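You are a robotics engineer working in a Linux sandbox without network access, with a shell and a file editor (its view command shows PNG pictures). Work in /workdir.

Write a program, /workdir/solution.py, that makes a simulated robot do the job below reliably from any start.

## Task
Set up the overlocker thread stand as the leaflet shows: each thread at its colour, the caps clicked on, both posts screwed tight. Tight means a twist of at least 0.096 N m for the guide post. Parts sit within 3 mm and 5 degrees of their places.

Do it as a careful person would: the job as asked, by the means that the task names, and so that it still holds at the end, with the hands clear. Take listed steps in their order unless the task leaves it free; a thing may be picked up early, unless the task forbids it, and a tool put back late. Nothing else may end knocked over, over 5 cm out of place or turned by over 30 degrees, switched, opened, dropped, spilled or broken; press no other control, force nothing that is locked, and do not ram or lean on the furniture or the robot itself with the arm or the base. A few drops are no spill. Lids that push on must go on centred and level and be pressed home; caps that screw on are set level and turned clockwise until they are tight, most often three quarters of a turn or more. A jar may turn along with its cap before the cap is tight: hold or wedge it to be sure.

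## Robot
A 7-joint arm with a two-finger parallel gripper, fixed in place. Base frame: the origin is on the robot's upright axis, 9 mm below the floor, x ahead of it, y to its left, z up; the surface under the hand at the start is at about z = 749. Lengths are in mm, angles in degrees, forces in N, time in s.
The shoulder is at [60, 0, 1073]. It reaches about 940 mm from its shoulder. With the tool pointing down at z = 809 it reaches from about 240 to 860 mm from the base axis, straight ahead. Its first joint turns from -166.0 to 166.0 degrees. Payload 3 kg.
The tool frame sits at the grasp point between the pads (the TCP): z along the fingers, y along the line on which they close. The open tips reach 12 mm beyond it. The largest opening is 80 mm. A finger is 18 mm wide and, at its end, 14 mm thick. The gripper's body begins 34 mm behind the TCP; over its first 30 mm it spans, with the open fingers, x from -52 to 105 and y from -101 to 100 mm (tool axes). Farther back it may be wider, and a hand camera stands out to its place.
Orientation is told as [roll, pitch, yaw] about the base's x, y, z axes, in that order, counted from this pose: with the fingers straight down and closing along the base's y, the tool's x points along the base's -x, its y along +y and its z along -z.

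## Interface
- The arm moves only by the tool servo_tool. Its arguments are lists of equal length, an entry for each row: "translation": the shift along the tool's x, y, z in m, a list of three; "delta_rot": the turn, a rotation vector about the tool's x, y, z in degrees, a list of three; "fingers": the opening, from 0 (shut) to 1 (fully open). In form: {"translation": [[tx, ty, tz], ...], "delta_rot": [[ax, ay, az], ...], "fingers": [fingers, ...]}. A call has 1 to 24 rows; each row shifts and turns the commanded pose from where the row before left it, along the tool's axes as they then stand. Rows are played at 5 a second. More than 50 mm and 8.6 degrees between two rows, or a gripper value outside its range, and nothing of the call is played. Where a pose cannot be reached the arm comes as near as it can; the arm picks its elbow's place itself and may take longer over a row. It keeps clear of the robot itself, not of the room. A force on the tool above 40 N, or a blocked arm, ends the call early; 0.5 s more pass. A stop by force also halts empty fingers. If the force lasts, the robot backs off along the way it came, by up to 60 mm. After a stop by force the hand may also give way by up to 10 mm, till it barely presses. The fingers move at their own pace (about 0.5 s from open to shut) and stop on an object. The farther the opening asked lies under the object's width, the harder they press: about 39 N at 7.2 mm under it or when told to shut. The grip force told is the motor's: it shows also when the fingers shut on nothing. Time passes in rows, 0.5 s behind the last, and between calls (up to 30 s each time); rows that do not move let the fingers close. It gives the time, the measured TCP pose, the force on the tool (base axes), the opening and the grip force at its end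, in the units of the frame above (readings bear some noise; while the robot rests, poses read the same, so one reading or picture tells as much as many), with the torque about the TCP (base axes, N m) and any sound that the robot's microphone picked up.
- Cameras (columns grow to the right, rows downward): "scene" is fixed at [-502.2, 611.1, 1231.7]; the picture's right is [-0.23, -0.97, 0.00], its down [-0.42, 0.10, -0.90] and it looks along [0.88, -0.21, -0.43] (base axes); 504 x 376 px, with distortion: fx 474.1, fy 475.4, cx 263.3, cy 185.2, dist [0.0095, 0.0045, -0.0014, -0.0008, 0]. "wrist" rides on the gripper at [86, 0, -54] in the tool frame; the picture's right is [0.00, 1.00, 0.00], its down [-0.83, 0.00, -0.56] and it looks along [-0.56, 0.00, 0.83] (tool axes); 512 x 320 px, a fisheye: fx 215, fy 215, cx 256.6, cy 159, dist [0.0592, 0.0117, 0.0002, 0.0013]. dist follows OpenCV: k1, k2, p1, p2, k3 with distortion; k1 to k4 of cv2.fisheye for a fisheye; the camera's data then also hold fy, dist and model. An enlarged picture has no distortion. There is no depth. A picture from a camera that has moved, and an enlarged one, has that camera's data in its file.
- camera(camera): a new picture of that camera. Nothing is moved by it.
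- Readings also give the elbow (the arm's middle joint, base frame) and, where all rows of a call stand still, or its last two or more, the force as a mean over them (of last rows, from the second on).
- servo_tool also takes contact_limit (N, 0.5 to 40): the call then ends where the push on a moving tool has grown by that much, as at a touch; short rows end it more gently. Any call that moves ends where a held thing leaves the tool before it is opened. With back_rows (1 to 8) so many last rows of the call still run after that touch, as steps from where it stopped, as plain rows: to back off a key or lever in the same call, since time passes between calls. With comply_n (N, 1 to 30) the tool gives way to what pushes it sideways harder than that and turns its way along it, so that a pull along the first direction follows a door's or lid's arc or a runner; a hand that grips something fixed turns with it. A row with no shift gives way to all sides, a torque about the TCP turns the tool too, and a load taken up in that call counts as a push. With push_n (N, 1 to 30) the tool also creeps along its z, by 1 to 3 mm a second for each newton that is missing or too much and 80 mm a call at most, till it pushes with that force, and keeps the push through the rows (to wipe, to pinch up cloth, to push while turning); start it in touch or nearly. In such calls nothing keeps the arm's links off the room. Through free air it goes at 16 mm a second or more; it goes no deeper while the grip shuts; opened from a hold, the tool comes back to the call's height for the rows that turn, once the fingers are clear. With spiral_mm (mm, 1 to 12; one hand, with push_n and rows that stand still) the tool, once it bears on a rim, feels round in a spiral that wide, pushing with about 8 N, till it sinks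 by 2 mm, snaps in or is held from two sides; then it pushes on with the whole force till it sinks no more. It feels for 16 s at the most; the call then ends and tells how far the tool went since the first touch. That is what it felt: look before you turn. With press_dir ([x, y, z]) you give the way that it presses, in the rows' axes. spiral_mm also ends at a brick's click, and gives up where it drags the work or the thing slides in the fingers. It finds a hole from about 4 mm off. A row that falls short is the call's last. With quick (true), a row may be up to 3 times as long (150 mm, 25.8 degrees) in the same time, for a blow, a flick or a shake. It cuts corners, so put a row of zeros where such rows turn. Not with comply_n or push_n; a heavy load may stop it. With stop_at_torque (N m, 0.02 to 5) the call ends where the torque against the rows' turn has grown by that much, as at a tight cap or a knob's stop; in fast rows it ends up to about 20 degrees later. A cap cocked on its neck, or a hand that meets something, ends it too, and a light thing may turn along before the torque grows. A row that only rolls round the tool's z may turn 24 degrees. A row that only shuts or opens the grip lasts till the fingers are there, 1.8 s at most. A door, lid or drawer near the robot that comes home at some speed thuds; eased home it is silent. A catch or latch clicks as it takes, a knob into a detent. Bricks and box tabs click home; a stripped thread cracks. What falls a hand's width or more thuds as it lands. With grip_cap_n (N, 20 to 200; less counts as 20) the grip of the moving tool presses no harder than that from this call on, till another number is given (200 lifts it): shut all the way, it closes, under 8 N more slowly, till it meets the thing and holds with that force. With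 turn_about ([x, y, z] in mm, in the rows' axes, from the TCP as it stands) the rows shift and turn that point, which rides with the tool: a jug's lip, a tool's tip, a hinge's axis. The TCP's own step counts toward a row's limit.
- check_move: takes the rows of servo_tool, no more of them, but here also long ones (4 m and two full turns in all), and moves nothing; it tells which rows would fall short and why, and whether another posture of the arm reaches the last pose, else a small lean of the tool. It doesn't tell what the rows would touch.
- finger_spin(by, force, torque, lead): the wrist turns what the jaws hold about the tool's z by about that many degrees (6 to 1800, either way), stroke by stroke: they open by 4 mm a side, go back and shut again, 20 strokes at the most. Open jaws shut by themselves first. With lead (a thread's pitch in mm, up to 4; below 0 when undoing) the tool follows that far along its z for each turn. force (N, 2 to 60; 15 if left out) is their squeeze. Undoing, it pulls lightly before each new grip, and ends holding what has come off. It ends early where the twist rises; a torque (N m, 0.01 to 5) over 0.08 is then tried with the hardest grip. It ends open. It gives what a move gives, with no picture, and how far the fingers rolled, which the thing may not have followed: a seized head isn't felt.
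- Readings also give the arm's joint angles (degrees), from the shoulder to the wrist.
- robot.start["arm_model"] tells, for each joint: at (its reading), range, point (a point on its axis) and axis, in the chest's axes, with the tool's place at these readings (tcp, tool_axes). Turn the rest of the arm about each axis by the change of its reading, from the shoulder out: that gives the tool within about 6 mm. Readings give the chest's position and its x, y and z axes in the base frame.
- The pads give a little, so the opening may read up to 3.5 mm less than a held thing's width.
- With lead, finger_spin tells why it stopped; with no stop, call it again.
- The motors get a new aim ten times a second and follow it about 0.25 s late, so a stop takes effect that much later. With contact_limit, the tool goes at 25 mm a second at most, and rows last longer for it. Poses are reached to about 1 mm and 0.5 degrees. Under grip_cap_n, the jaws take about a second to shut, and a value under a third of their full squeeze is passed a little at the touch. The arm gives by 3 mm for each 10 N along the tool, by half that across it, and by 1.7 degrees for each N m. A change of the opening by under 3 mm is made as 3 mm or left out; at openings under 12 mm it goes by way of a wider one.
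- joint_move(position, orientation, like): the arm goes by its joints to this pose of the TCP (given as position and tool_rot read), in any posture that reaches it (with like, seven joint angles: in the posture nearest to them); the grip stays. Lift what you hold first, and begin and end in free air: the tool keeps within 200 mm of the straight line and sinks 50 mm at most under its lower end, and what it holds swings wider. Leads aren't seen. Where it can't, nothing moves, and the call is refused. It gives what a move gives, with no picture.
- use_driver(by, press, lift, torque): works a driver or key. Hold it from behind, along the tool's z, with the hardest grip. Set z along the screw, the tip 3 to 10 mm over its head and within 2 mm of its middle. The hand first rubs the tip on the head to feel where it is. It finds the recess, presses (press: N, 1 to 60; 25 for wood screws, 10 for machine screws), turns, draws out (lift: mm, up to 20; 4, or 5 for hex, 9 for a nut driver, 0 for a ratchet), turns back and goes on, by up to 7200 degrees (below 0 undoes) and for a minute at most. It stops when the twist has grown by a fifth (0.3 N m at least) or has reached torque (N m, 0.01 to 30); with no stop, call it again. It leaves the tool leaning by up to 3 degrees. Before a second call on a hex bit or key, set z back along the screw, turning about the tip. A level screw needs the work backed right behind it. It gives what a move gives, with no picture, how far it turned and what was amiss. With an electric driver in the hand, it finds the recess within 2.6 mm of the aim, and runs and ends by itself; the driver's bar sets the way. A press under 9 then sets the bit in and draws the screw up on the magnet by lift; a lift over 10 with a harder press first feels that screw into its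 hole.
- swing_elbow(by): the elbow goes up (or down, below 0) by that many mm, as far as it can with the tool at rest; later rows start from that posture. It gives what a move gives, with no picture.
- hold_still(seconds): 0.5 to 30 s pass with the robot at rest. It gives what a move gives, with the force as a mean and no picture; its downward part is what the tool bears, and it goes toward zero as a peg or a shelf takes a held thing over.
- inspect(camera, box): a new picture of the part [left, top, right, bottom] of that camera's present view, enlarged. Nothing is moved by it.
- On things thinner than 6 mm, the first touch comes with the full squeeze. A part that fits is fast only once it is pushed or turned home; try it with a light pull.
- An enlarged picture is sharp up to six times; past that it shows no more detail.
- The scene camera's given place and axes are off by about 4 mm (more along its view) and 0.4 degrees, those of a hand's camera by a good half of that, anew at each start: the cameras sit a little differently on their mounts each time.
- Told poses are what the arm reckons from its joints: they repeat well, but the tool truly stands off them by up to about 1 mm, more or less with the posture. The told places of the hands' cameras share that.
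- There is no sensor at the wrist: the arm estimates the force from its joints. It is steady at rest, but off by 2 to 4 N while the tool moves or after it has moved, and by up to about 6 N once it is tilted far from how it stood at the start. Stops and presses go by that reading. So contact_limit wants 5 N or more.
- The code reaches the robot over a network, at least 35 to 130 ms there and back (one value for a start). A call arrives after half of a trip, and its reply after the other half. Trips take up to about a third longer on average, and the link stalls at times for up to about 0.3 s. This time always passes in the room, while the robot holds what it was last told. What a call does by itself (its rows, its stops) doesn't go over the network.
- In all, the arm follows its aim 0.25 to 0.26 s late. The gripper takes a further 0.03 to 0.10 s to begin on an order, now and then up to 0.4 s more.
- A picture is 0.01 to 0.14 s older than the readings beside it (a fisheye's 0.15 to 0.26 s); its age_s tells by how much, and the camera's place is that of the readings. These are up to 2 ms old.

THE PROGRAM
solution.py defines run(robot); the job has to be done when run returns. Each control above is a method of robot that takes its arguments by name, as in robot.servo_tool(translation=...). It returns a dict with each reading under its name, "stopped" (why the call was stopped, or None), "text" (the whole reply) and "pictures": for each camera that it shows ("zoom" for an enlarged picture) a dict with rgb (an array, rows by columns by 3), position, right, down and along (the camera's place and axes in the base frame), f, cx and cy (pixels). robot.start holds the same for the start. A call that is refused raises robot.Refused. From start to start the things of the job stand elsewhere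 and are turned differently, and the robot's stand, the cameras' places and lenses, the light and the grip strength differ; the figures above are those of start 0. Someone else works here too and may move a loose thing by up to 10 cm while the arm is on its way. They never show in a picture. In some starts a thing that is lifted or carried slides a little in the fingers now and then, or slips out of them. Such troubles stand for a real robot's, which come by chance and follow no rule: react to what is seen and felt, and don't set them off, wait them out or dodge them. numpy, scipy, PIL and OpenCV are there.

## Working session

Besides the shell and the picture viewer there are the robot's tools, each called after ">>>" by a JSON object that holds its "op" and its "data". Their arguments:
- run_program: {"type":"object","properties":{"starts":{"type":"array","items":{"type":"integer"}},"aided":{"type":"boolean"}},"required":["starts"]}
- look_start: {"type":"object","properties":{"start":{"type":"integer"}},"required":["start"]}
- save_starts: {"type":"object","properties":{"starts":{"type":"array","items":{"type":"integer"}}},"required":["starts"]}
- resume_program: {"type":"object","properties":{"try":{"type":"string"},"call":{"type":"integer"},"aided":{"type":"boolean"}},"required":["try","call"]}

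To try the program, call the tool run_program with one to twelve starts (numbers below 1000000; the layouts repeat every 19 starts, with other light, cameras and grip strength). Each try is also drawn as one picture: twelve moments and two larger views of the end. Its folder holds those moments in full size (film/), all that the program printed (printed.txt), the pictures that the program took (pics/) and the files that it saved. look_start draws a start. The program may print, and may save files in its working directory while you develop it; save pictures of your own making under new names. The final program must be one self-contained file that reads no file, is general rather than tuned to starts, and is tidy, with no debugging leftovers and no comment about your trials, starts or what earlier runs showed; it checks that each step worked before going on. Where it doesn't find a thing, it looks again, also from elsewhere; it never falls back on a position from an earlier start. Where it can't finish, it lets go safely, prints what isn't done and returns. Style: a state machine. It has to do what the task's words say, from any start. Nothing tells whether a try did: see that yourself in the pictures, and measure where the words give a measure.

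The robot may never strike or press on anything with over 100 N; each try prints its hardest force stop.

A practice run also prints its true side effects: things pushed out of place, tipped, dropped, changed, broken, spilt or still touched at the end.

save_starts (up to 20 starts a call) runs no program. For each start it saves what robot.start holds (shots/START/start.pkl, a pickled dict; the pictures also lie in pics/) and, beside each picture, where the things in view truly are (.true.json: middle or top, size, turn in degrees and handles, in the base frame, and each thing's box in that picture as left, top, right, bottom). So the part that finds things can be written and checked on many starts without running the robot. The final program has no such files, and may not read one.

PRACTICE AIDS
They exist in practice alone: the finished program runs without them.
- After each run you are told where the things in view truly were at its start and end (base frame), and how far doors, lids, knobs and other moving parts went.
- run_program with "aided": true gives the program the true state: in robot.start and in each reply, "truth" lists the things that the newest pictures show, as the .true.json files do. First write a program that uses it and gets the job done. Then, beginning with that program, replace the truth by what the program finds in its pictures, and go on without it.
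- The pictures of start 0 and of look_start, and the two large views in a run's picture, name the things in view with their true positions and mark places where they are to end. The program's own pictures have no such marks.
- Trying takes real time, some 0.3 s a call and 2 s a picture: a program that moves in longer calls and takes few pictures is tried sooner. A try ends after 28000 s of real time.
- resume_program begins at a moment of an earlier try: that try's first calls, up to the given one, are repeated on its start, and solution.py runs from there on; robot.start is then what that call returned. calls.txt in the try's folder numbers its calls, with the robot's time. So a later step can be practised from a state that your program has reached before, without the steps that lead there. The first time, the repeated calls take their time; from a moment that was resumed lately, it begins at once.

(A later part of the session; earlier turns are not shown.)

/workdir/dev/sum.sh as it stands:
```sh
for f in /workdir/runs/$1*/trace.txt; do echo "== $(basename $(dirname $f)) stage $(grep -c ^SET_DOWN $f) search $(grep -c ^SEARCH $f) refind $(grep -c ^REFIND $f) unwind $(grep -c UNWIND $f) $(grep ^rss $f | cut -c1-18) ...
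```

>>> {"op": "run_program", "data": {"starts": [48,24,46,53,55]}}

```text
start 48: the program ran to its end; ended at 1406 s after 833 calls; force stops 1, the hardest at 40 N; side effects: none; picture: runs/017_start48/film.png
truly, at the start (base frame, mm): thread stand foot middle [527.0, 288.0, 802.0], turned 28.0 degrees; grey centring cone middle [721.0, 104.0, 761.0], turned -67.0 degrees; overlocker cone middle [574.0, 568.0, 791.0], turned -79.0 degrees; grey centring cone middle [607.0, -72.0, 761.0], turned 74.0 degrees; overlocker cone middle [540.0, 720.0, 761.0], turned 22.0 degrees; grey centring cone middle [698.0, -110.0, 761.0], turned -7.0 degrees; overlocker cone middle [594.0, 470.0, 791.0], turned -79.0 degrees; grey centring cone middle [665.0, 90.0, 761.0], turned 22.0 degrees; overlocker cone middle [480.0, 724.0, 761.0], turned -173.0 degrees; thread guide bar middle [523.0, -48.0, 757.0], turned -81.0 degrees; white spindle cap middle [367.0, 586.0, 753.0], turned 110.0 degrees; white spindle cap middle [395.0, 526.0, 753.0], turned -100.0 degrees; white spindle cap middle [435.0, 486.0, 753.0], turned -87.0 degrees; white spindle cap middle [500.0, 458.0, 753.0], turned -137.0 degrees; guide post middle [699.0, 33.0, 839.0], turned -81.0 degrees; guide post middle [716.0, -66.0, 839.0], turned -81.0 degrees
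truly, at the end (base frame, mm): thread stand foot middle [527.0, 288.0, 802.0], turned 28.0 degrees; overlocker cone middle [443.0, 236.0, 803.0], turned 38.0 degrees; overlocker cone middle [645.0, 180.0, 762.0], turned 169.0 degrees; grey centring cone middle [616.0, 330.0, 773.0], turned 112.0 degrees; overlocker cone middle [559.0, 300.0, 803.0], turned 48.0 degrees; grey centring cone middle [500.0, 267.0, 773.0], turned -113.0 degrees; overlocker cone middle [371.0, 711.0, 761.0], turned -78.0 degrees; thread guide bar middle [523.0, -48.0, 757.0], turned -81.0 degrees; white spindle cap middle [367.0, 586.0, 753.0], turned 110.0 degrees; white spindle cap middle [395.0, 526.0, 753.0], turned -100.0 degrees; white spindle cap middle [435.0, 486.0, 753.0], turned -87.0 degrees; white spindle cap middle [500.0, 458.0, 753.0], turned -137.0 degrees; guide post middle [699.0, 33.0, 839.0], turned -81.0 degrees; guide post middle [716.0, -66.0, 839.0], turned -81.0 degrees; folded blue t-shirt middle [355.0, 953.0, 768.0], turned -76.0 degrees; parts board middle [501.0, 525.0, 746.0], turned -79.0 degrees
Stopping: too many attempts failed.
Not done: green thread, blue thread, cap, cap, cap, cap, guide post, g

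start 24: the program ran to its end; ended at 1073 s after 691 calls; force stops 1, the hardest at 40 N; side effects: none; picture: runs/017_start24/film.png
truly, at the start (base frame, mm): thread stand foot middle [480.0, 292.0, 809.0], turned 9.0 degrees; grey centring cone middle [722.0, 117.0, 768.0], turned 169.0 degrees; overlocker cone middle [356.0, 425.0, 798.0], turned -118.0 degrees; grey centring cone middle [726.0, -23.0, 768.0], turned 168.0 degrees; overlocker cone middle [333.0, 501.0, 798.0], turned -59.0 degrees; grey centring cone middle [642.0, 198.0, 768.0], turned 28.0 degrees; overlocker cone middle [128.0, 623.0, 768.0], turned 38.0 degrees; grey centring cone middle [774.0, 11.0, 768.0], turned -175.0 degrees; overlocker cone middle [280.0, 709.0, 769.0], turned 26.0 degrees; thread guide bar middle [541.0, 6.0, 764.0], turned -60.0 degrees; white spindle cap middle [255.0, 552.0, 760.0], turned -155.0 degrees; white spindle cap middle [208.0, 497.0, 760.0], turned -149.0 degrees; white spindle cap middle [249.0, 431.0, 760.0], turned -162.0 degrees; white spindle cap middle [293.0, 402.0, 760.0], turned -59.0 degrees; guide post middle [679.0, 142.0, 846.0], turned -60.0 degrees; guide post middle [728.0, 55.0, 846.0], turned -60.0 degrees
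truly, at the end (base frame, mm): thread stand foot middle [480.0, 292.0, 809.0], turned 9.0 degrees; overlocker cone middle [384.0, 271.0, 810.0], turned -94.0 degrees; overlocker cone middle [450.0, 283.0, 810.0], turned 52.0 degrees; overlocker cone middle [162.0, 678.0, 769.0], turned 139.0 degrees; grey centring cone middle [514.0, 292.0, 780.0], turned 29.0 degrees; overlocker cone middle [578.0, 304.0, 810.0], turned 166.0 degrees; thread guide bar middle [541.0, 6.0, 764.0], turned -60.0 degrees; white spindle cap middle [255.0, 552.0, 760.0], turned -155.0 degrees; white spindle cap middle [208.0, 497.0, 760.0], turned -149.0 degrees; white spindle cap middle [249.0, 431.0, 760.0], turned -162.0 degrees; white spindle cap middle [293.0, 402.0, 760.0], turned -59.0 degrees; guide post middle [679.0, 142.0, 846.0], turned -60.0 degrees; guide post middle [728.0, 55.0, 846.0], turned -60.0 degrees; folded blue t-shirt middle [61.0, 890.0, 775.0], turned -57.0 degrees; parts board middle [326.0, 522.0, 753.0], turned -59.0 degrees; folded blue t-shirt middle [67.0, 899.0, 754.0], turned -59.0 degrees
Stopping: too many attempts failed.
Not done: red thread, cap, cap, cap, cap, guide post, guide post, guid

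start 46: the program ran to its end; ended at 895 s after 532 calls; force stops 0; side effects: none; picture: runs/017_start46/film.png
truly, at the start (base frame, mm): thread stand foot middle [510.0, 401.0, 804.0], turned 37.0 degrees; grey centring cone middle [749.0, 241.0, 763.0], turned -77.0 degrees; overlocker cone middle [397.0, 812.0, 793.0], turned 68.0 degrees; grey centring cone middle [699.0, 330.0, 763.0], turned 46.0 degrees; overlocker cone middle [381.0, 642.0, 793.0], turned -155.0 degrees; grey centring cone middle [813.0, 163.0, 763.0], turned -92.0 degrees; overlocker cone middle [548.0, 602.0, 763.0], turned -139.0 degrees; grey centring cone middle [634.0, 309.0, 762.0], turned 27.0 degrees; overlocker cone middle [290.0, 709.0, 793.0], turned 121.0 degrees; thread guide bar middle [630.0, 133.0, 759.0], turned -48.0 degrees; white spindle cap middle [214.0, 758.0, 753.0], turned 142.0 degrees; white spindle cap middle [167.0, 646.0, 749.0], turned 34.0 degrees; white spindle cap middle [286.0, 620.0, 755.0], turned -54.0 degrees; white spindle cap middle [349.0, 540.0, 752.0], turned -25.0 degrees; guide post middle [735.0, 296.0, 841.0], turned -48.0 degrees; guide post middle [802.0, 222.0, 841.0], turned -48.0 degrees
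truly, at the end (base frame, mm): thread stand foot middle [510.0, 401.0, 804.0], turned 37.0 degrees; grey centring cone middle [741.0, -62.0, 752.0], turned -139.0 degrees; overlocker cone middle [397.0, 812.0, 793.0], turned 68.0 degrees; grey centring cone middle [538.0, 417.0, 775.0], turned -5.0 degrees; overlocker cone middle [381.0, 642.0, 793.0], turned -155.0 degrees; grey centring cone middle [487.0, 377.0, 775.0], turned 161.0 degrees; overlocker cone middle [548.0, 602.0, 763.0], turned -139.0 degrees; grey centring cone middle [434.0, 337.0, 775.0], turned 72.0 degrees; overlocker cone middle [290.0, 709.0, 793.0], turned 121.0 degrees; thread guide bar middle [630.0, 133.0, 759.0], turned -48.0 degrees; white spindle cap middle [214.0, 758.0, 753.0], turned 142.0 degrees; white spindle cap middle [167.0, 646.0, 749.0], turned 34.0 degrees; white spindle cap middle [286.0, 620.0, 755.0], turned -54.0 degrees; white spindle cap middle [349.0, 540.0, 752.0], turned -25.0 degrees; guide post middle [735.0, 296.0, 841.0], turned -48.0 degrees; guide post middle [802.0, 222.0, 841.0], turned -48.0 degrees
Stopping: too many attempts failed.
Not done: centring cone, yellow thread, green thread, red thread, blue

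start 53: the program ran to its end; ended at 1380 s after 722 calls; force stops 0; side effects: none; picture: runs/017_start53/film.png
truly, at the start (base frame, mm): thread stand foot middle [487.0, 503.0, 803.0], turned -53.0 degrees; grey centring cone middle [841.0, 260.0, 760.0], turned -13.0 degrees; overlocker cone middle [291.0, 566.0, 792.0], turned 48.0 degrees; grey centring cone middle [635.0, 367.0, 762.0], turned -151.0 degrees; overlocker cone middle [241.0, 623.0, 792.0], turned -39.0 degrees; grey centring cone middle [739.0, 283.0, 762.0], turned 109.0 degrees; overlocker cone middle [333.0, 658.0, 792.0], turned -39.0 degrees; grey centring cone middle [799.0, 193.0, 759.0], turned -36.0 degrees; overlocker cone middle [48.0, 729.0, 762.0], turned -131.0 degrees; thread guide bar middle [622.0, 192.0, 758.0], turned -39.0 degrees; white spindle cap middle [96.0, 678.0, 752.0], turned 137.0 degrees; white spindle cap middle [198.0, 673.0, 754.0], turned -15.0 degrees; white spindle cap middle [183.0, 521.0, 754.0], turned 178.0 degrees; white spindle cap middle [238.0, 516.0, 754.0], turned -39.0 degrees; guide post middle [701.0, 369.0, 840.0], turned -39.0 degrees; guide post middle [779.0, 306.0, 840.0], turned -39.0 degrees
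truly, at the end (base frame, mm): thread stand foot middle [487.0, 503.0, 803.0], turned -53.0 degrees; overlocker cone middle [425.0, 578.0, 804.0], turned 44.0 degrees; overlocker cone middle [464.0, 526.0, 804.0], turned -36.0 degrees; overlocker cone middle [502.0, 475.0, 804.0], turned -41.0 degrees; overlocker cone middle [541.0, 420.0, 804.0], turned -174.0 degrees; thread guide bar middle [505.0, 516.0, 942.0], turned -54.0 degrees; white spindle cap middle [463.0, 527.0, 862.0], turned 17.0 degrees; white spindle cap middle [424.0, 579.0, 862.0], turned 126.0 degrees; white spindle cap middle [542.0, 421.0, 862.0], turned -15.0 degrees; white spindle cap middle [503.0, 474.0, 862.0], turned -128.0 degrees; guide post middle [484.0, 583.0, 852.0], turned 38.0 degrees; guide post middle [563.0, 478.0, 852.0], turned -110.0 degrees; leaflet middle [730.0, 616.0, 871.0], turned -47.0 degrees; parts board middle [686.0, 271.0, 749.0], turned -39.0 degrees
The thread stand is set up.

start 55: the program ran to its end; ended at 1544 s after 828 calls; force stops 1, the hardest at 40 N; side effects: none; picture: runs/017_start55/film.png
truly, at the start (base frame, mm): thread stand foot middle [465.0, 112.0, 796.0], turned 47.0 degrees; grey centring cone middle [447.0, -228.0, 755.0], turned 77.0 degrees; overlocker cone middle [623.0, 417.0, 785.0], turned -97.0 degrees; grey centring cone middle [563.0, -357.0, 749.0], turned -99.0 degrees; overlocker cone middle [565.0, 303.0, 785.0], turned -73.0 degrees; grey centring cone middle [445.0, -295.0, 755.0], turned 98.0 degrees; overlocker cone middle [633.0, 486.0, 785.0], turned -13.0 degrees; grey centring cone middle [514.0, -199.0, 755.0], turned -142.0 degrees; overlocker cone middle [559.0, 587.0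, 755.0], turned 0.0 degrees; thread guide bar middle [369.0, -175.0, 751.0], turned -97.0 degrees; white spindle cap middle [467.0, 541.0, 744.0], turned 153.0 degrees; white spindle cap middle [437.0, 459.0, 747.0], turned -9.0 degrees; white spindle cap middle [447.0, 380.0, 747.0], turned -97.0 degrees; white spindle cap middle [429.0, 331.0, 747.0], turned 107.0 degrees; guide post middle [561.0, -148.0, 833.0], turned -97.0 degrees; guide post middle [549.0, -247.0, 833.0], turned -97.0 degrees
truly, at the end (base frame, mm): thread stand foot middle [464.0, 112.0, 796.0], turned 47.0 degrees; overlocker cone middle [401.0, 36.0, 797.0], turned -46.0 degrees; overlocker cone middle [446.0, 84.0, 797.0], turned 2.0 degrees; overlocker cone middle [490.0, 134.0, 797.0], turned 133.0 degrees; overlocker cone middle [535.0, 181.0, 797.0], turned 91.0 degrees; thread guide bar middle [448.0, 127.0, 935.0], turned 47.0 degrees; white spindle cap middle [400.0, 36.0, 855.0], turned -109.0 degrees; white spindle cap middle [445.0, 84.0, 855.0], turned 124.0 degrees; white spindle cap middle [490.0, 133.0, 856.0], turned -27.0 degrees; white spindle cap middle [535.0, 181.0, 855.0], turned -171.0 degrees; guide post middle [385.0, 95.0, 845.0], turned 61.0 degrees; guide post middle [475.0, 191.0, 845.0], turned -38.0 degrees; leaflet middle [829.0, 84.0, 864.0], turned -90.0 degrees; parts board middle [470.0, -187.0, 742.0], turned -97.0 degrees
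The thread stand is set up.
```

```bash
cd /workdir && sh dev/sum.sh 017 200; grep -h "tip.*post" runs/017*/trace.txt
```

```text
== 017_start24 stage 15 search 0 refind 0 unwind 0 rss 375 cpu 133.35
45:   STOP stopped in row 13: the force on the tool passed its limit at 40 N (the readings are from after the stop); the commanded pose is now the measured one [-1.7  3.7  0. ]
== 017_start46 stage 9 search 4 refind 0 unwind 0 rss 372 cpu 203.81
72:!! carry: stopped in row 24: the held thing left the tool; the commanded pose is now the measured one
== 017_start48 stage 20 search 0 refind 0 unwind 0 rss 374 cpu 196.30
115:   STOP stopped in row 23: the force on the tool passed its limit at 40 N (the readings are from after the stop); the commanded pose is now the measured one [-3.4  1.4  0.2]
126:!! roll_aside: the hand cannot get at the green thread
== 017_start53 stage 1 search 0 refind 0 unwind 0 rss 374 cpu 142.00
== 017_start55 stage 1 search 1 refind 0 unwind 1 rss 373 cpu 155.45
144:   STOP stopped in row 23: the force on the tool passed its limit at 40 N (the readings are from after the stop); the commanded pose is now the measured one [-0.3  1.5  0.2]
   tip [ 0.  -0.4] -6.1 guide post
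   tip [0.9 0.6] -5.8 guide post
   tip [ 0.5 -0. ] -6.0 guide post
   tip [ 0.4 -0.1] -5.6 guide post
```

```bash
cd /workdir && ls && ls dev runs | head -100 && wc -l src/*.py && cat dev/sum.sh
```

```text
dev
mont.py
pics
runs
shots
solution.py
src
start0
dev:
ba0.py
base.py
build.sh
collect.py
exp1.py
exp2.py
exp3.py
exp4.py
exp_base.py
lib.py
m1.py
m2.py
meas.py
show.py
sub.py
sum.sh
t1.py
t10.py
t11.py
t12.py
t2.py
t3.py
t4.py
t5.py
t6.py
t7.py
t8.py
t9.py
wrap.py
x_foot.npy

runs:
002_start0
003_start0
004_start0
005_start6
005_start9
006_start0
006_start1
006_start10
006_start11
006_start13
006_start15
006_start3
006_start5
006_start8
006_start9
007_start0
008_start0
009_start0
010_start0
011_start0
012_start0
013_start21
013_start23
013_start26
013_start27
013_start29
013_start31
013_start33
013_start34
013_start35
013_start36
013_start37
014_start0
014_start23
014_start26
015_start0
015_start23
015_start29
015_start3
016_start20
016_start24
016_start25
016_start40
016_start46
016_start48
016_start53
016_start55
017_start24
017_start46
017_start48
017_start53
017_start55
  198 src/a_geom.py
   62 src/b_parts.py
  281 src/c_vision.py
  312 src/d_search.py
  189 src/e_arm.py
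  240 src/f_room.py
  115 src/g_world.py
  575 src/h_job.py
 1972 total
for f in /workdir/runs/$1*/trace.txt; do echo "== $(basename $(dirname $f)) stage $(grep -c ^SET_DOWN $f) search $(grep -c ^SEARCH $f) refind $(grep -c ^REFIND $f) unwind $(grep -c UNWIND $f) $(grep ^rss $f | cut -c1-18)"; grep -n "^!! [a-z]\|STOP\|Error" $f | cut -c1-${2:-110}; done
```

```bash
cd /workdir && cat src/h_job.py
```

```text
# ---------------------------------------------------------------- the job

HOVER = 22.0            # how far above its pin a held part waits
SURVEY_HEIGHT = 340.0
SURVEY = ((510, 45, 6), (720, -40, 7))
WIDER_SURVEY = ((420, 60, 6), (610, -68, 9), (770, 52, 8))
CLICK_FORCE = 33.0
TIGHT, TWIST = 0.096, 0.16
PITCH = 1.0


class GiveUp(Exception):
    """The job cannot be finished."""


class Job:
    """A state machine: each state is a method that returns the next one."""

    def __init__(self, robot):
        self.robot = robot
        self.arm = Arm(robot)
        self.model = self.arm.model
        self.world = World()
        self.part = self.seat = None    # what is being fitted where; no seat: it is only moved
        self.grasp = None               # how the hand holds it, while it does
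        self.origin = None              # where it was taken from
        self.aim = self.arm.pose        # where the hand was last sent
        self.setbacks = self.reviews = 0

    def run(self):
        state = self.find_foot
        try:
            while state:
                try:
                    state = state()
                except (Setback, self.robot.Refused) as trouble:
                    print(f"{state.__name__}: {trouble}")
                    self.world.shunned += [self.aim] * isinstance(trouble, Blocked)
                    self.count_setback()
                    state = self.recover
        except GiveUp as reason:
            print(f"Stopping: {reason}.")
        self.leave()

    def count_setback(self):
        self.setbacks += 1
        if self.part:
            self.part.setbacks += 1
        if self.setbacks > 60 or self.part and self.part.setbacks > 12:
            raise GiveUp("too many attempts failed")

    # ------------------------------------------------------------ moving and looking

    def planner(self, *but, seat=None):
        """A planner that minds everything but some parts and a seat's own pin."""
        points = self.world.obstacles(*but)
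        if seat:
            points = points[norm((points - self.home(seat)[:3, 3])[:, :2], axis=1) > 4]
        return Planner(self.model, self.world, points)

    def effort(self, part, *removed):
        """How hard it is to take a part, if some others were out of the way."""
        return cheapest(self.planner(part, *removed).picks(part.kind, part.pose)).cost

    def home(self, seat):
        return self.world.foot @ seat.local

    def travel(self, goal, rest=4):
        """Goes over whatever lies between to a pose; a held part is carried slowly and low."""
        arm, self.aim = self.arm, goal
        planner = self.planner(*[self.part] * bool(self.grasp))
        skin = np.vstack([BODY_SKIN, box_skin(finger_boxes(max(arm.gap, arm.opening)), 8)])
        way = [arm.pose] + arm.line(arm.pose, goal, 16)
        if self.grasp:
            skin, pace = np.vstack([skin, apply(self.grasp.held, self.part.kind.shape.skin)]), 26
            heights = planner.crossing(way, skin, self.world.table + 32)
            steps = np.arange(len(way))
            heights = (heights - 20 * np.abs(steps - steps[:, None])).max(1)
        else:
            floor, pace = 25 if norm((goal - arm.pose)[:2, 3]) < 150 else 215, 40
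            top = planner.crossing(way, skin, self.world.table + floor).max()
            way = arm.pose, goal
            heights = [max(top, height_of(pose)) for pose in way]
        arm.move(*map(at_height, way, heights), pace=pace)
        arm.lift_elbow()
        snug = planner.relief.depth(apply(goal, skin), 8)
        if snug > 0:
            arm.move(shift(snug * EZ) @ goal, pace=pace, rest=2)
            if arm.probe(goal):
                raise Blocked("something is in the way")
        arm.move(goal, pace=pace, rest=rest)

    def station(self, side, radius):
        """A pose high over the table that looks outward along a bearing."""
        place = self.model.shoulder + radius * heading(side)
        return at_height(self.model.join(place, np.zeros(3), 0), self.world.table + SURVEY_HEIGHT)

    def stations(self, rings):
        """Stations on arcs about the robot, each given by radius, half its sweep and a count."""
        middle, zone = self.model.outward(self.world.foot[:3, 3]), self.world.zone
        tools = [self.station(middle + side, radius)
                 for radius, half, count in rings for side in np.linspace(-half, half, count)]
        return [tool for tool in tools if not zone or zone.holds(apply(tool, BODY_SKIN))]

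    def viewpoints(self, shape, pose, others, distances, count=2):
        """Clear poses from which the camera sees a thing well, from different sides."""
        middle, planner = apply(pose, shape.middle), self.planner(*[self.part] * bool(self.grasp))
        choices = list(itertools.product(distances, range(-80, 181, 43), (-8, -22, -36)))
        tools = np.array([self.arm.viewpoint(middle, far, spin, 24, tip) for far, spin, tip in choices])
        eyes = (tools @ self.arm.mount)[:, :3, 3]
        costs = planner.costs(tools, WIDE, self.world.table + 110) + norm(eyes - middle, axis=1) / 12
        for k in np.flatnonzero(np.isfinite(costs)):
            points = apply(pose, shape.outline(apply(inv(pose), eyes[k]))[0][::3])
            costs[k] += 60 * hidden(points, eyes[k], others).mean()
        spins, spin = np.array(choices)[:, 1], self.model.split(self.arm.pose)[1]
        for _ in range(count):
            k = (costs + np.abs(spins - spin) / 15).argmin()
            if np.isfinite(costs[k]):
                yield tools[k]
            spin = spins[k]
            costs += [4 * max(32 - angle(eye - middle, eyes[k] - middle), 0) for eye in eyes]

    def close_views(self, part):
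        """Close and wide pictures of a part from two sides."""
        shape, close, wide = part.kind.shape, [], []
        nearest = max(200, 2.6 * shape.reach)
        for tool in self.viewpoints(shape, part.pose, self.world.things(part),
                                    (nearest, nearest + 45, nearest + 90, nearest + 160)):
            self.travel(tool)
            close.append(self.arm.zoom(apply(part.pose, shape.skin), 10))
            wide.append(self.arm.inspect())
        return close, wide

    def track_foot(self, views, spread=4):
        """Fits the foot anew near where it was; tells whether it is still there."""
        others = self.world.things()[1:]
        score, pose = fit_stand(self.world.foot, views, spread, others, slack=(3, 3, 0.3, 0.01, 0.01, 1))
        if score > 0.5:
            self.world.place_foot(pose)
        return score > 0.5

    def track_held(self):
        """Finds how the part lies in the fingers now; tells how far it has shifted."""
        arm, shape, before = self.arm, self.part.kind.shape, self.grasp.held
        if arm.gap < 0.5 * self.grasp.width:
            raise Setback(f"the {self.part.kind.name} is no longer in the fingers")
        best = 0, before
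        step = min(60 / shape.reach, 4)
        for margin, pitches, slide in ((14, (0,), 3), (45, np.arange(-32, 33, step), 16)):
            view = arm.zoom(apply(arm.pose @ before, shape.skin), margin)
            starts = snap(shape, [arm.pose @ turn(a * EY) @ before for a in pitches], [view],
                          grid(slide, 1.0, arm.pose[:3, 0], arm.pose[:3, 2]), 1.0)
            for start in [arm.pose @ before] + starts[:4]:
                pose = fit(shape, start, [view], COARSE[1:] + (0.5,), (4, 1, 4, 3, 8, 2), pivot=arm.pose)
                best = max(best, (support(shape, pose, [view], least=0.1), inv(arm.pose) @ pose),
                           key=lambda item: item[0])
            if best[0] > 0.75:
                break
        if best[0] < 0.45:
            raise Setback(f"the {self.part.kind.name} does not show in the fingers")
        self.grasp = self.grasp._replace(held=best[1])
        self.part.pose = arm.pose @ best[1]
        ends = np.array([0 * EZ, shape.height * EZ])
        return norm(apply(best[1], ends) - apply(before, ends), axis=1).max()

    def over_seat(self, rise, offset=(0, 0, 0)):
        """The tool pose that holds the part square over its seat, some mm above it."""
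        home, now = self.home(self.seat), self.arm.pose @ self.grasp.held
        if len(self.part.kind.turns) > 1:
            home = frame(swing(now[:3, 2], home[:3, 2]) @ now[:3, :3], home[:3, 3])
        return shift(offset) @ home @ shift(rise * EZ) @ inv(self.grasp.held)

    def rise(self):
        """How far the held part is above its seat."""
        return height_of(self.arm.pose @ self.grasp.held) - height_of(self.home(self.seat))

    def close_on(self, move):
        """Comes down on the current part, checks that it is still there, and grips it."""
        arm, part, shape = self.arm, self.part, self.part.kind.shape
        planner, skin = self.planner(part), apply(part.pose, shape.skin)
        gaps = [move.grasp.width + slack for slack in (8, 12 + 40 * abs(move.tool[2, 1]))]
        fingers = apply(move.tool, box_skin(finger_boxes(gaps[1]), 4))
        arm.opening = min(gaps[int(planner.relief.depth(fingers, 3) <= 0)], WIDE)
        self.travel(shift((skin[:, 2].max() - fingers[:, 2].min() + 10) * EZ) @ move.tool)
        others, views = self.world.things(part), [arm.zoom(skin, 10)]
        pose = fit(shape, part.pose, views, COARSE[1:], (2, 2, 0.3, 0.3, 0.3, 0.3), others)
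        if support(shape, pose, views, others, least=0.1) < 0.45:
            raise Setback(f"the {part.kind.name} is not where it was")
        tool, part.pose = pose @ inv(part.pose) @ move.tool, pose
        arm.move(at_height(tool, height_of(arm.pose)))
        if arm.probe(tool):
            if height_of(arm.pose) > height_of(tool) + 6:
                raise Blocked("the fingers met something on their way down")
            arm.nudge(1.5 * EZ)
        arm.grip(0, rows=4)
        if not -9 < arm.gap - move.grasp.width < 4:
            raise Setback(f"the fingers closed to {arm.gap:.0f} mm, not on the {part.kind.name}")
        self.grasp = move.grasp._replace(held=inv(arm.pose) @ tool @ move.grasp.held, width=arm.gap + 1)

    def let_go(self):
        """Opens the fingers a little and draws the hand up off the part."""
        arm, part = self.arm, self.part
        if self.grasp:
            part.pose, self.grasp = arm.pose @ self.grasp.held, None
            arm.grip(arm.gap + 7, rows=5)
        top = apply(part.pose, part.kind.shape.skin)[:, 2].max()
        arm.move(at_height(arm.pose, max(top + 22, height_of(arm.pose) + 10)), pace=12)
        arm.opening = WIDE

    # ------------------------------------------------------------ states: finding things

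    def find_foot(self):
        """Looks over the table for the foot, starting where the scene camera is aimed."""
        arm, world = self.arm, self.world
        scene = self.robot.start["pictures"]["scene"]
        eye, along = np.array(scene["position"]), np.array(scene["along"])
        middle = self.model.outward(eye + along * (world.table + 60 - eye[2]) / along[2])
        arm.move(at_height(arm.pose, world.table + SURVEY_HEIGHT))
        for radius, side in itertools.product((520, 400, 640), (0, -20, 20, -38, 38)):
            arm.move(self.station(middle + side, radius), rest=4)
            world.foot = find_foot_in(arm.inspect(), world.table)
            if world.foot is not None:
                return self.calibrate
        raise GiveUp("the foot is nowhere to be seen")

    def calibrate(self):
        """Sees the foot from all round, which tells how the camera sits on the hand."""
        arm, world, sightings = self.arm, self.world, []
        for far, spin, tip in ((350, 0, 0), (320, -80, 0), (330, 0, -14), (310, 20, 22),
                               (320, 90, 0), (340, 170, -15), (340, 170, 15)):
            tool = arm.viewpoint(apply(world.foot, 20 * EZ), far, spin, 24, tip)
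            if self.model.solve([tool])[3][0] > 5:
                arm.move(tool, rest=4)
                view = arm.zoom(apply(world.foot, FOOT.skin))
                score, pose = fit_stand(world.foot, [view], 12)
                sightings += [(view, pose)] * (score > 0.5)
        if len(sightings) < 3:
            raise Setback("the foot did not show from enough sides")
        mount, foot, misfit = calibrate(MOUNT, world.foot, sightings)
        if misfit > 0.5:
            raise Setback("the views of the foot disagree")
        arm.mount, world.foot, world.table = mount, foot, height_of(foot) - PLATE
        return self.survey

    def survey(self):
        """Takes pairs of pictures over the whole table and maps what is on it."""
        arm, world, pairs = self.arm, self.world, []
        arm.move(at_height(arm.pose, world.table + SURVEY_HEIGHT))
        for station in self.stations(SURVEY):
            arm.move(station, rest=4)
            first = arm.inspect()
            arm.move(station @ shift(30 * EY), rest=4)
            pairs.append((first, arm.inspect()))
        cloud = np.vstack([stereo_points(*pair) for pair in pairs])
        views = [first for first, _ in pairs]
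        world.leaflet = find_leaflet(cloud, world.table)
        world.find_lost(views, fallen=False)
        world.clutter = find_clutter(cloud, world.table, world.things())
        world.spots = find_spots(sum(pairs, ()), world.table, world.things())
        parts = np.vstack([apply(pose, shape.skin[::9]) for shape, pose in world.things()
                           if shape is not LEAFLET])
        world.zone = Zone((self.model.shoulder, 330), (parts, 140), (world.spots[0], 40))
        return self.choose

    def search(self):
        """Looks for lost parts where they were last, then over the whole table and beyond."""
        world = self.world
        rounds = []
        for part in world.lost():
            if part.hint is not None:
                place, part.hint = at_height(shift(part.hint), world.table), None
                rounds.append(self.viewpoints(CAP, place, world.things(), (340, 400), 3))
        for tools in rounds + [self.stations(SURVEY), self.stations(WIDER_SURVEY)]:
            if not world.lost():
                break
            views = []
            for tool in tools:
                self.travel(tool)
                views.append(self.arm.inspect())
            world.recheck(views)
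            world.find_lost(views, fallen=False)
            world.find_lost(views, fallen=True)
        if world.lost():
            raise GiveUp(f"the {world.lost()[0].kind.name} is nowhere to be seen")
        return self.choose

    def refind_foot(self):
        """Looks for the foot from above after it did not show where it was."""
        world = self.world
        fitted = [(part.kind.shape, part.seat.local) for part in world.parts if part.seat]
        sightings = []
        for tool in self.viewpoints(FOOT, world.foot, world.things(self.part)[1:], (390, 440), 5):
            self.travel(at_height(tool, max(height_of(tool), world.table + SURVEY_HEIGHT + 40)))
            view = self.arm.inspect()
            pose = find_foot_in(view, world.table, fitted)
            sightings += [(view, pose)] * (pose is not None)
            if len(sightings) == 2:
                break
        if not sightings:
            raise Setback("the foot does not show")
        pose = sightings[0][1]
        world.place_foot(at_height(frame(rot(bearing(pose[:3, 0]) * EZ), pose[:3, 3]), world.table + PLATE))
        self.track_foot([view for view, _ in sightings])
        return self.carry if self.grasp else self.choose

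    # ------------------------------------------------------------ states: taking a part

    def choose(self):
        """Picks the next seat in the leaflet's order and the part that is easiest to take."""
        world = self.world
        if self.arm.wound:
            self.travel(shift(40 * EZ) @ self.station(self.model.outward(world.foot[:3, 3]), 480))
            self.arm.unwind()
        if world.lost():
            return self.search
        seats = next(filter(None, ([s for s in step if not s.done] for step in world.steps)), None)
        if not seats:
            return self.review
        for seat in seats:
            if seat.part:
                self.part, self.seat = seat.part, seat
                return self.verify
        parts = [part for part in world.loose() if any(part.kind is seat.kind for seat in seats)]
        self.part = min(parts, key=lambda part: (min(self.effort(part), 500) + 30 * part.setbacks
                                                 + 100 * (part.pose[2, 2] < 0.7)))
        self.seat = next(seat for seat in seats if seat.kind is self.part.kind)
        return self.look

    def look(self):
        """Measures the current part from close by, and checks that its neighbours stay put."""
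        world, part = self.world, self.part
        close, wide = self.close_views(part)
        score, pose = part.kind.settle(part.pose, close, world.things(part))
        if score > part.kind.sure:
            part.pose = pose
        else:
            part.lose()
        world.recheck(wide, part)
        if not world.lost():
            return self.pick
        self.count_setback()
        world.find_lost(wide, fallen=False)
        return self.pick if score > part.kind.sure and not world.lost() else self.choose

    def pick(self):
        """Takes the part with a grasp that suits its seat, or else with any grasp."""
        part, kind = self.part, self.part.kind
        moves = self.planner(part).picks(kind, part.pose)
        if not moves:
            return self.make_room
        move = moves[0]
        if self.seat:
            planner = self.planner(part, seat=self.seat)
            direct = cheapest(
                m._replace(cost=m.cost + planner.onto_seat(kind, self.home(self.seat), m.grasp).cost)
                for m in moves if abs(m.grasp.pitch) <= 60)
            if direct.cost < move.cost + 80:
                move = direct
            else:
                self.seat = None
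        self.close_on(move)
        self.origin = self.arm.pose
        self.arm.move(shift(30 * EZ) @ self.arm.pose, pace=10)
        return self.carry if self.seat else self.set_down

    def make_room(self):
        """Turns to a neighbour that hinders taking the current part, or else rolls the part."""
        part = self.part
        self.count_setback()
        near = {other: self.effort(other) for other in self.world.loose()
                if other is not part and norm((other.pose - part.pose)[:3, 3]) < 260}
        movable = [other for other in near if near[other] < np.inf]
        if self.effort(part, *movable) == np.inf:
            return self.roll_aside
        for count in itertools.count(1):
            efforts = {group: self.effort(part, *group) + sum(map(near.get, group))
                       for group in itertools.combinations(movable, count)}
            if min(efforts.values()) < np.inf:
                self.part, self.seat = min(efforts, key=efforts.get)[0], None
                return self.look

    def roll_aside(self):
        """Rolls a lying part away from what keeps the fingers from getting round it."""
        arm, part = self.arm, self.part
        move = cheapest(self.planner(part).rolls(part.kind, part.pose))
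        if move.cost == np.inf:
            raise Setback(f"the hand cannot get at the {part.kind.name}")
        arm.grip(0)
        self.travel(shift(25 * EZ) @ move.tool)
        if not arm.probe(shift(-5 * EZ) @ move.tool, limit=5, pace=2):
            raise Setback(f"the {part.kind.name} is not where it was")
        stroke = (move.goal - move.tool)[:3, 3]
        start = shift(-1.2 * EZ) @ arm.pose
        arm.move(start, shift(stroke) @ start, pace=3, rest=3)
        part.pose = shift(stroke / 2) @ part.pose
        self.let_go()
        return self.look

    def set_down(self):
        """Puts the held part on a bare spot, upright if the grasp allows, to take it anew."""
        arm, world, part, kind = self.arm, self.world, self.part, self.part.kind
        arm.move(arm.pose, rest=3)
        self.track_held()
        planner = self.planner(part)
        for tip in (0, kind.lying, kind.lying + 18):
            move = planner.onto_table(kind, part.pose, self.grasp, world.spots, tip, world.busy(part))
            if move.cost < np.inf:
                break
        goal = move.goal if move.cost < np.inf else self.origin @ self.grasp.held
        self.travel(shift(28 * EZ) @ goal @ inv(self.grasp.held))
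        before = self.grasp.held
        self.track_held()
        tool = goal @ inv(frame(swing(before[:3, 2], self.grasp.held[:3, 2]) @ before[:3, :3],
                                self.grasp.held[:3, 3]))
        arm.move(shift(20 * EZ) @ tool, pace=10, rest=2)
        if arm.probe(shift(-4 * EZ) @ tool, limit=5, pace=2):
            arm.nudge(0.5 * EZ)
        self.let_go()
        self.count_setback()
        return self.choose

    # ------------------------------------------------------------ states: fitting a part

    def carry(self):
        """Brings the held part over its seat and measures both in the same pose of the hand."""
        arm, part, kind = self.arm, self.part, self.part.kind
        for _ in range(4):
            move = self.planner(part, seat=self.seat).onto_seat(kind, self.home(self.seat), self.grasp)
            if move.cost == np.inf:
                return self.set_down
            self.travel(shift((kind.entry + HOVER - kind.drop) * EZ) @ move.tool)
            pitch = self.grasp.held[:3, 2]
            self.track_held()
            if angle(pitch, self.grasp.held[:3, 2]) < 4:
                break
        if self.track_foot([arm.zoom(apply(self.world.foot, FOOT.skin))]):
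            return self.insert
        self.count_setback()
        return self.refind_foot

    def insert(self):
        """Lowers the part onto its pin, feeling about for the hole if it stands on the tip."""
        arm, kind, seat = self.arm, self.part.kind, self.seat
        arm.heard = ""
        across = unit(arm.pose[:3, 1] * [1, 1, 0])
        for x, y in ((0, 0), (0, 0), (1, 0), (-1, 0), (0, 1), (0, -1), (2.2, 0), (-2.2, 0)):
            offset = x * np.cross(across, EZ) + y * across
            arm.move(self.over_seat(kind.entry + 12, offset), pace=10, rest=3)
            self.track_held()
            arm.move(self.over_seat(kind.entry + 3, offset), pace=10, rest=2)
            arm.probe(self.over_seat(kind.entry - 6, offset), limit=14, pace=2)
            if self.rise() < kind.entry - 3.5:
                break
        else:
            raise Blocked(f"the {kind.name} does not find its pin")
        arm.probe(self.over_seat(kind.drop - 2), limit=9)
        if self.rise() > kind.engaged:
            arm.probe(self.over_seat(kind.drop - 2), limit=14, pace=3)
        if self.rise() > kind.engaged:
            raise Setback(f"the {kind.name} does not go onto its pin")
        seat.fill(self.part)
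        seat.fast = kind.fastening is None or kind.fastening == "press" and "snap" in arm.heard
        if kind.fastening == "screw" and angle(arm.pose[:3, 2], -EZ) < 1.5 and norm(self.grasp.held[:2, 3]) < 3:
            return self.screw
        self.let_go()
        return self.verify

    def verify(self):
        """Checks by eye that the part sits on its seat, and has it fastened if it is due."""
        part, seat = self.part, self.seat
        part.pose = self.home(seat)
        close, wide = self.close_views(part)
        tracked = self.track_foot(wide)
        rise = self.world.rise_on(seat, close)
        if rise is None:
            self.count_setback()
            if not tracked and part.setbacks % 3:
                return self.refind_foot
            seat.empty()
            return self.look
        seat.done = seat.fast and rise < 2
        return self.choose if seat.done else getattr(self, part.kind.fastening)

    def press(self):
        """Pushes the cap home with the shut fingertips until it clicks."""
        arm, seat = self.arm, self.seat
        poke = Grasp(inv(frame(DOWN, (CAP.height + FINGERTIP) * EZ)), 0, 0, 0)
        move = self.planner(self.part, seat=seat).onto_seat(seat.kind, self.home(seat), poke)
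        if move.cost == np.inf:
            raise Setback("there is no room to press the cap")
        arm.grip(0)
        self.travel(shift(26 * EZ) @ move.tool, rest=3)
        arm.heard, idle, pushed = "", arm.force[2], 0
        arm.probe(shift(-4 * EZ) @ move.tool, pace=3)
        while "snap" not in arm.heard and arm.force[2] - idle < CLICK_FORCE and pushed < 20:
            pushed += 1.5
            if arm.nudge(-1.5 * EZ):
                break
        seat.fast = "snap" in arm.heard or arm.force[2] - idle >= CLICK_FORCE
        arm.nudge((pushed + 8) * EZ)
        self.let_go()
        if not seat.fast:
            raise Setback("the cap did not click")
        return self.verify

    def screw(self):
        """Turns the post down its stud until it withstands the twist, twice in a row."""
        arm, part, seat = self.arm, self.part, self.seat
        if not self.grasp:
            move = self.planner(part, seat=seat).onto_seat(part.kind, part.pose, part.kind.grasp(164, 0))
            if move.cost == np.inf:
                raise Setback("there is no room to turn the post")
            self.close_on(move)
        part.pose, self.grasp = self.home(seat), None
        for _ in range(5):
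            rolled, stopped = arm.spin(1800, torque=TWIST, lead=PITCH)
            reached = [float(twist) for twist in re.findall(r"([\d.]+) N m", stopped)]
            seat.fast = rolled < 20 and ("rose to the torque" in stopped
                                         or max(reached, default=0) > 1.3 * TIGHT)
            if seat.fast:
                break
        self.let_go()
        if not seat.fast:
            raise Setback("the post did not come tight")
        return self.verify

    # ------------------------------------------------------------ states: mending and ending

    def recover(self):
        """Gets the hand clear after a setback and takes up the work from what is true now."""
        arm, world, part = self.arm, self.world, self.part
        arm.play([arm.pose] * 3)
        if self.grasp and arm.gap < 0.5 * self.grasp.width:
            part.pose, self.grasp = arm.pose @ self.grasp.held, None
            part.lose()
        if not self.grasp:
            arm.grip(max(arm.opening, arm.gap + 7))
        arm.move(at_height(arm.pose, max(height_of(arm.pose), world.table + 260)), pace=15)
        if self.grasp:
            return self.carry if self.seat and part.setbacks % 3 else self.set_down
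        arm.opening = WIDE
        return self.choose if world.spots else self.find_foot

    def review(self):
        """Looks the finished stand over and goes back to whatever is out of place."""
        world, views = self.world, []
        self.reviews += 1
        for tool in self.viewpoints(FOOT, shift(40 * EZ) @ world.foot, [], (330, 390), 3):
            self.travel(tool)
            views.append(self.arm.inspect())
        self.track_foot(views)
        for seat in sum(world.steps[1:], []):
            rise = world.rise_on(seat, views)
            seat.done = self.reviews > 1 or rise is not None and rise < 2.5
        return None if all(seat.done for seat in world.seats) else self.choose

    def leave(self):
        """Puts down what the hand still holds, lifts it clear and reports."""
        arm = self.arm
        try:
            if self.grasp:
                self.travel(shift(30 * EZ) @ self.origin)
                arm.probe(self.origin)
                self.let_go()
            arm.move(at_height(arm.pose, max(height_of(arm.pose), self.world.table + SURVEY_HEIGHT)))
        except (Setback, self.robot.Refused) as trouble:
            print(f"The hand could not be drawn clear: {trouble}")
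        undone = [seat.kind.name for seat in self.world.seats if not seat.done]
        print("Not done: " + ", ".join(undone) if undone else "The thread stand is set up.")


def run(robot):
    Job(robot).run()
```

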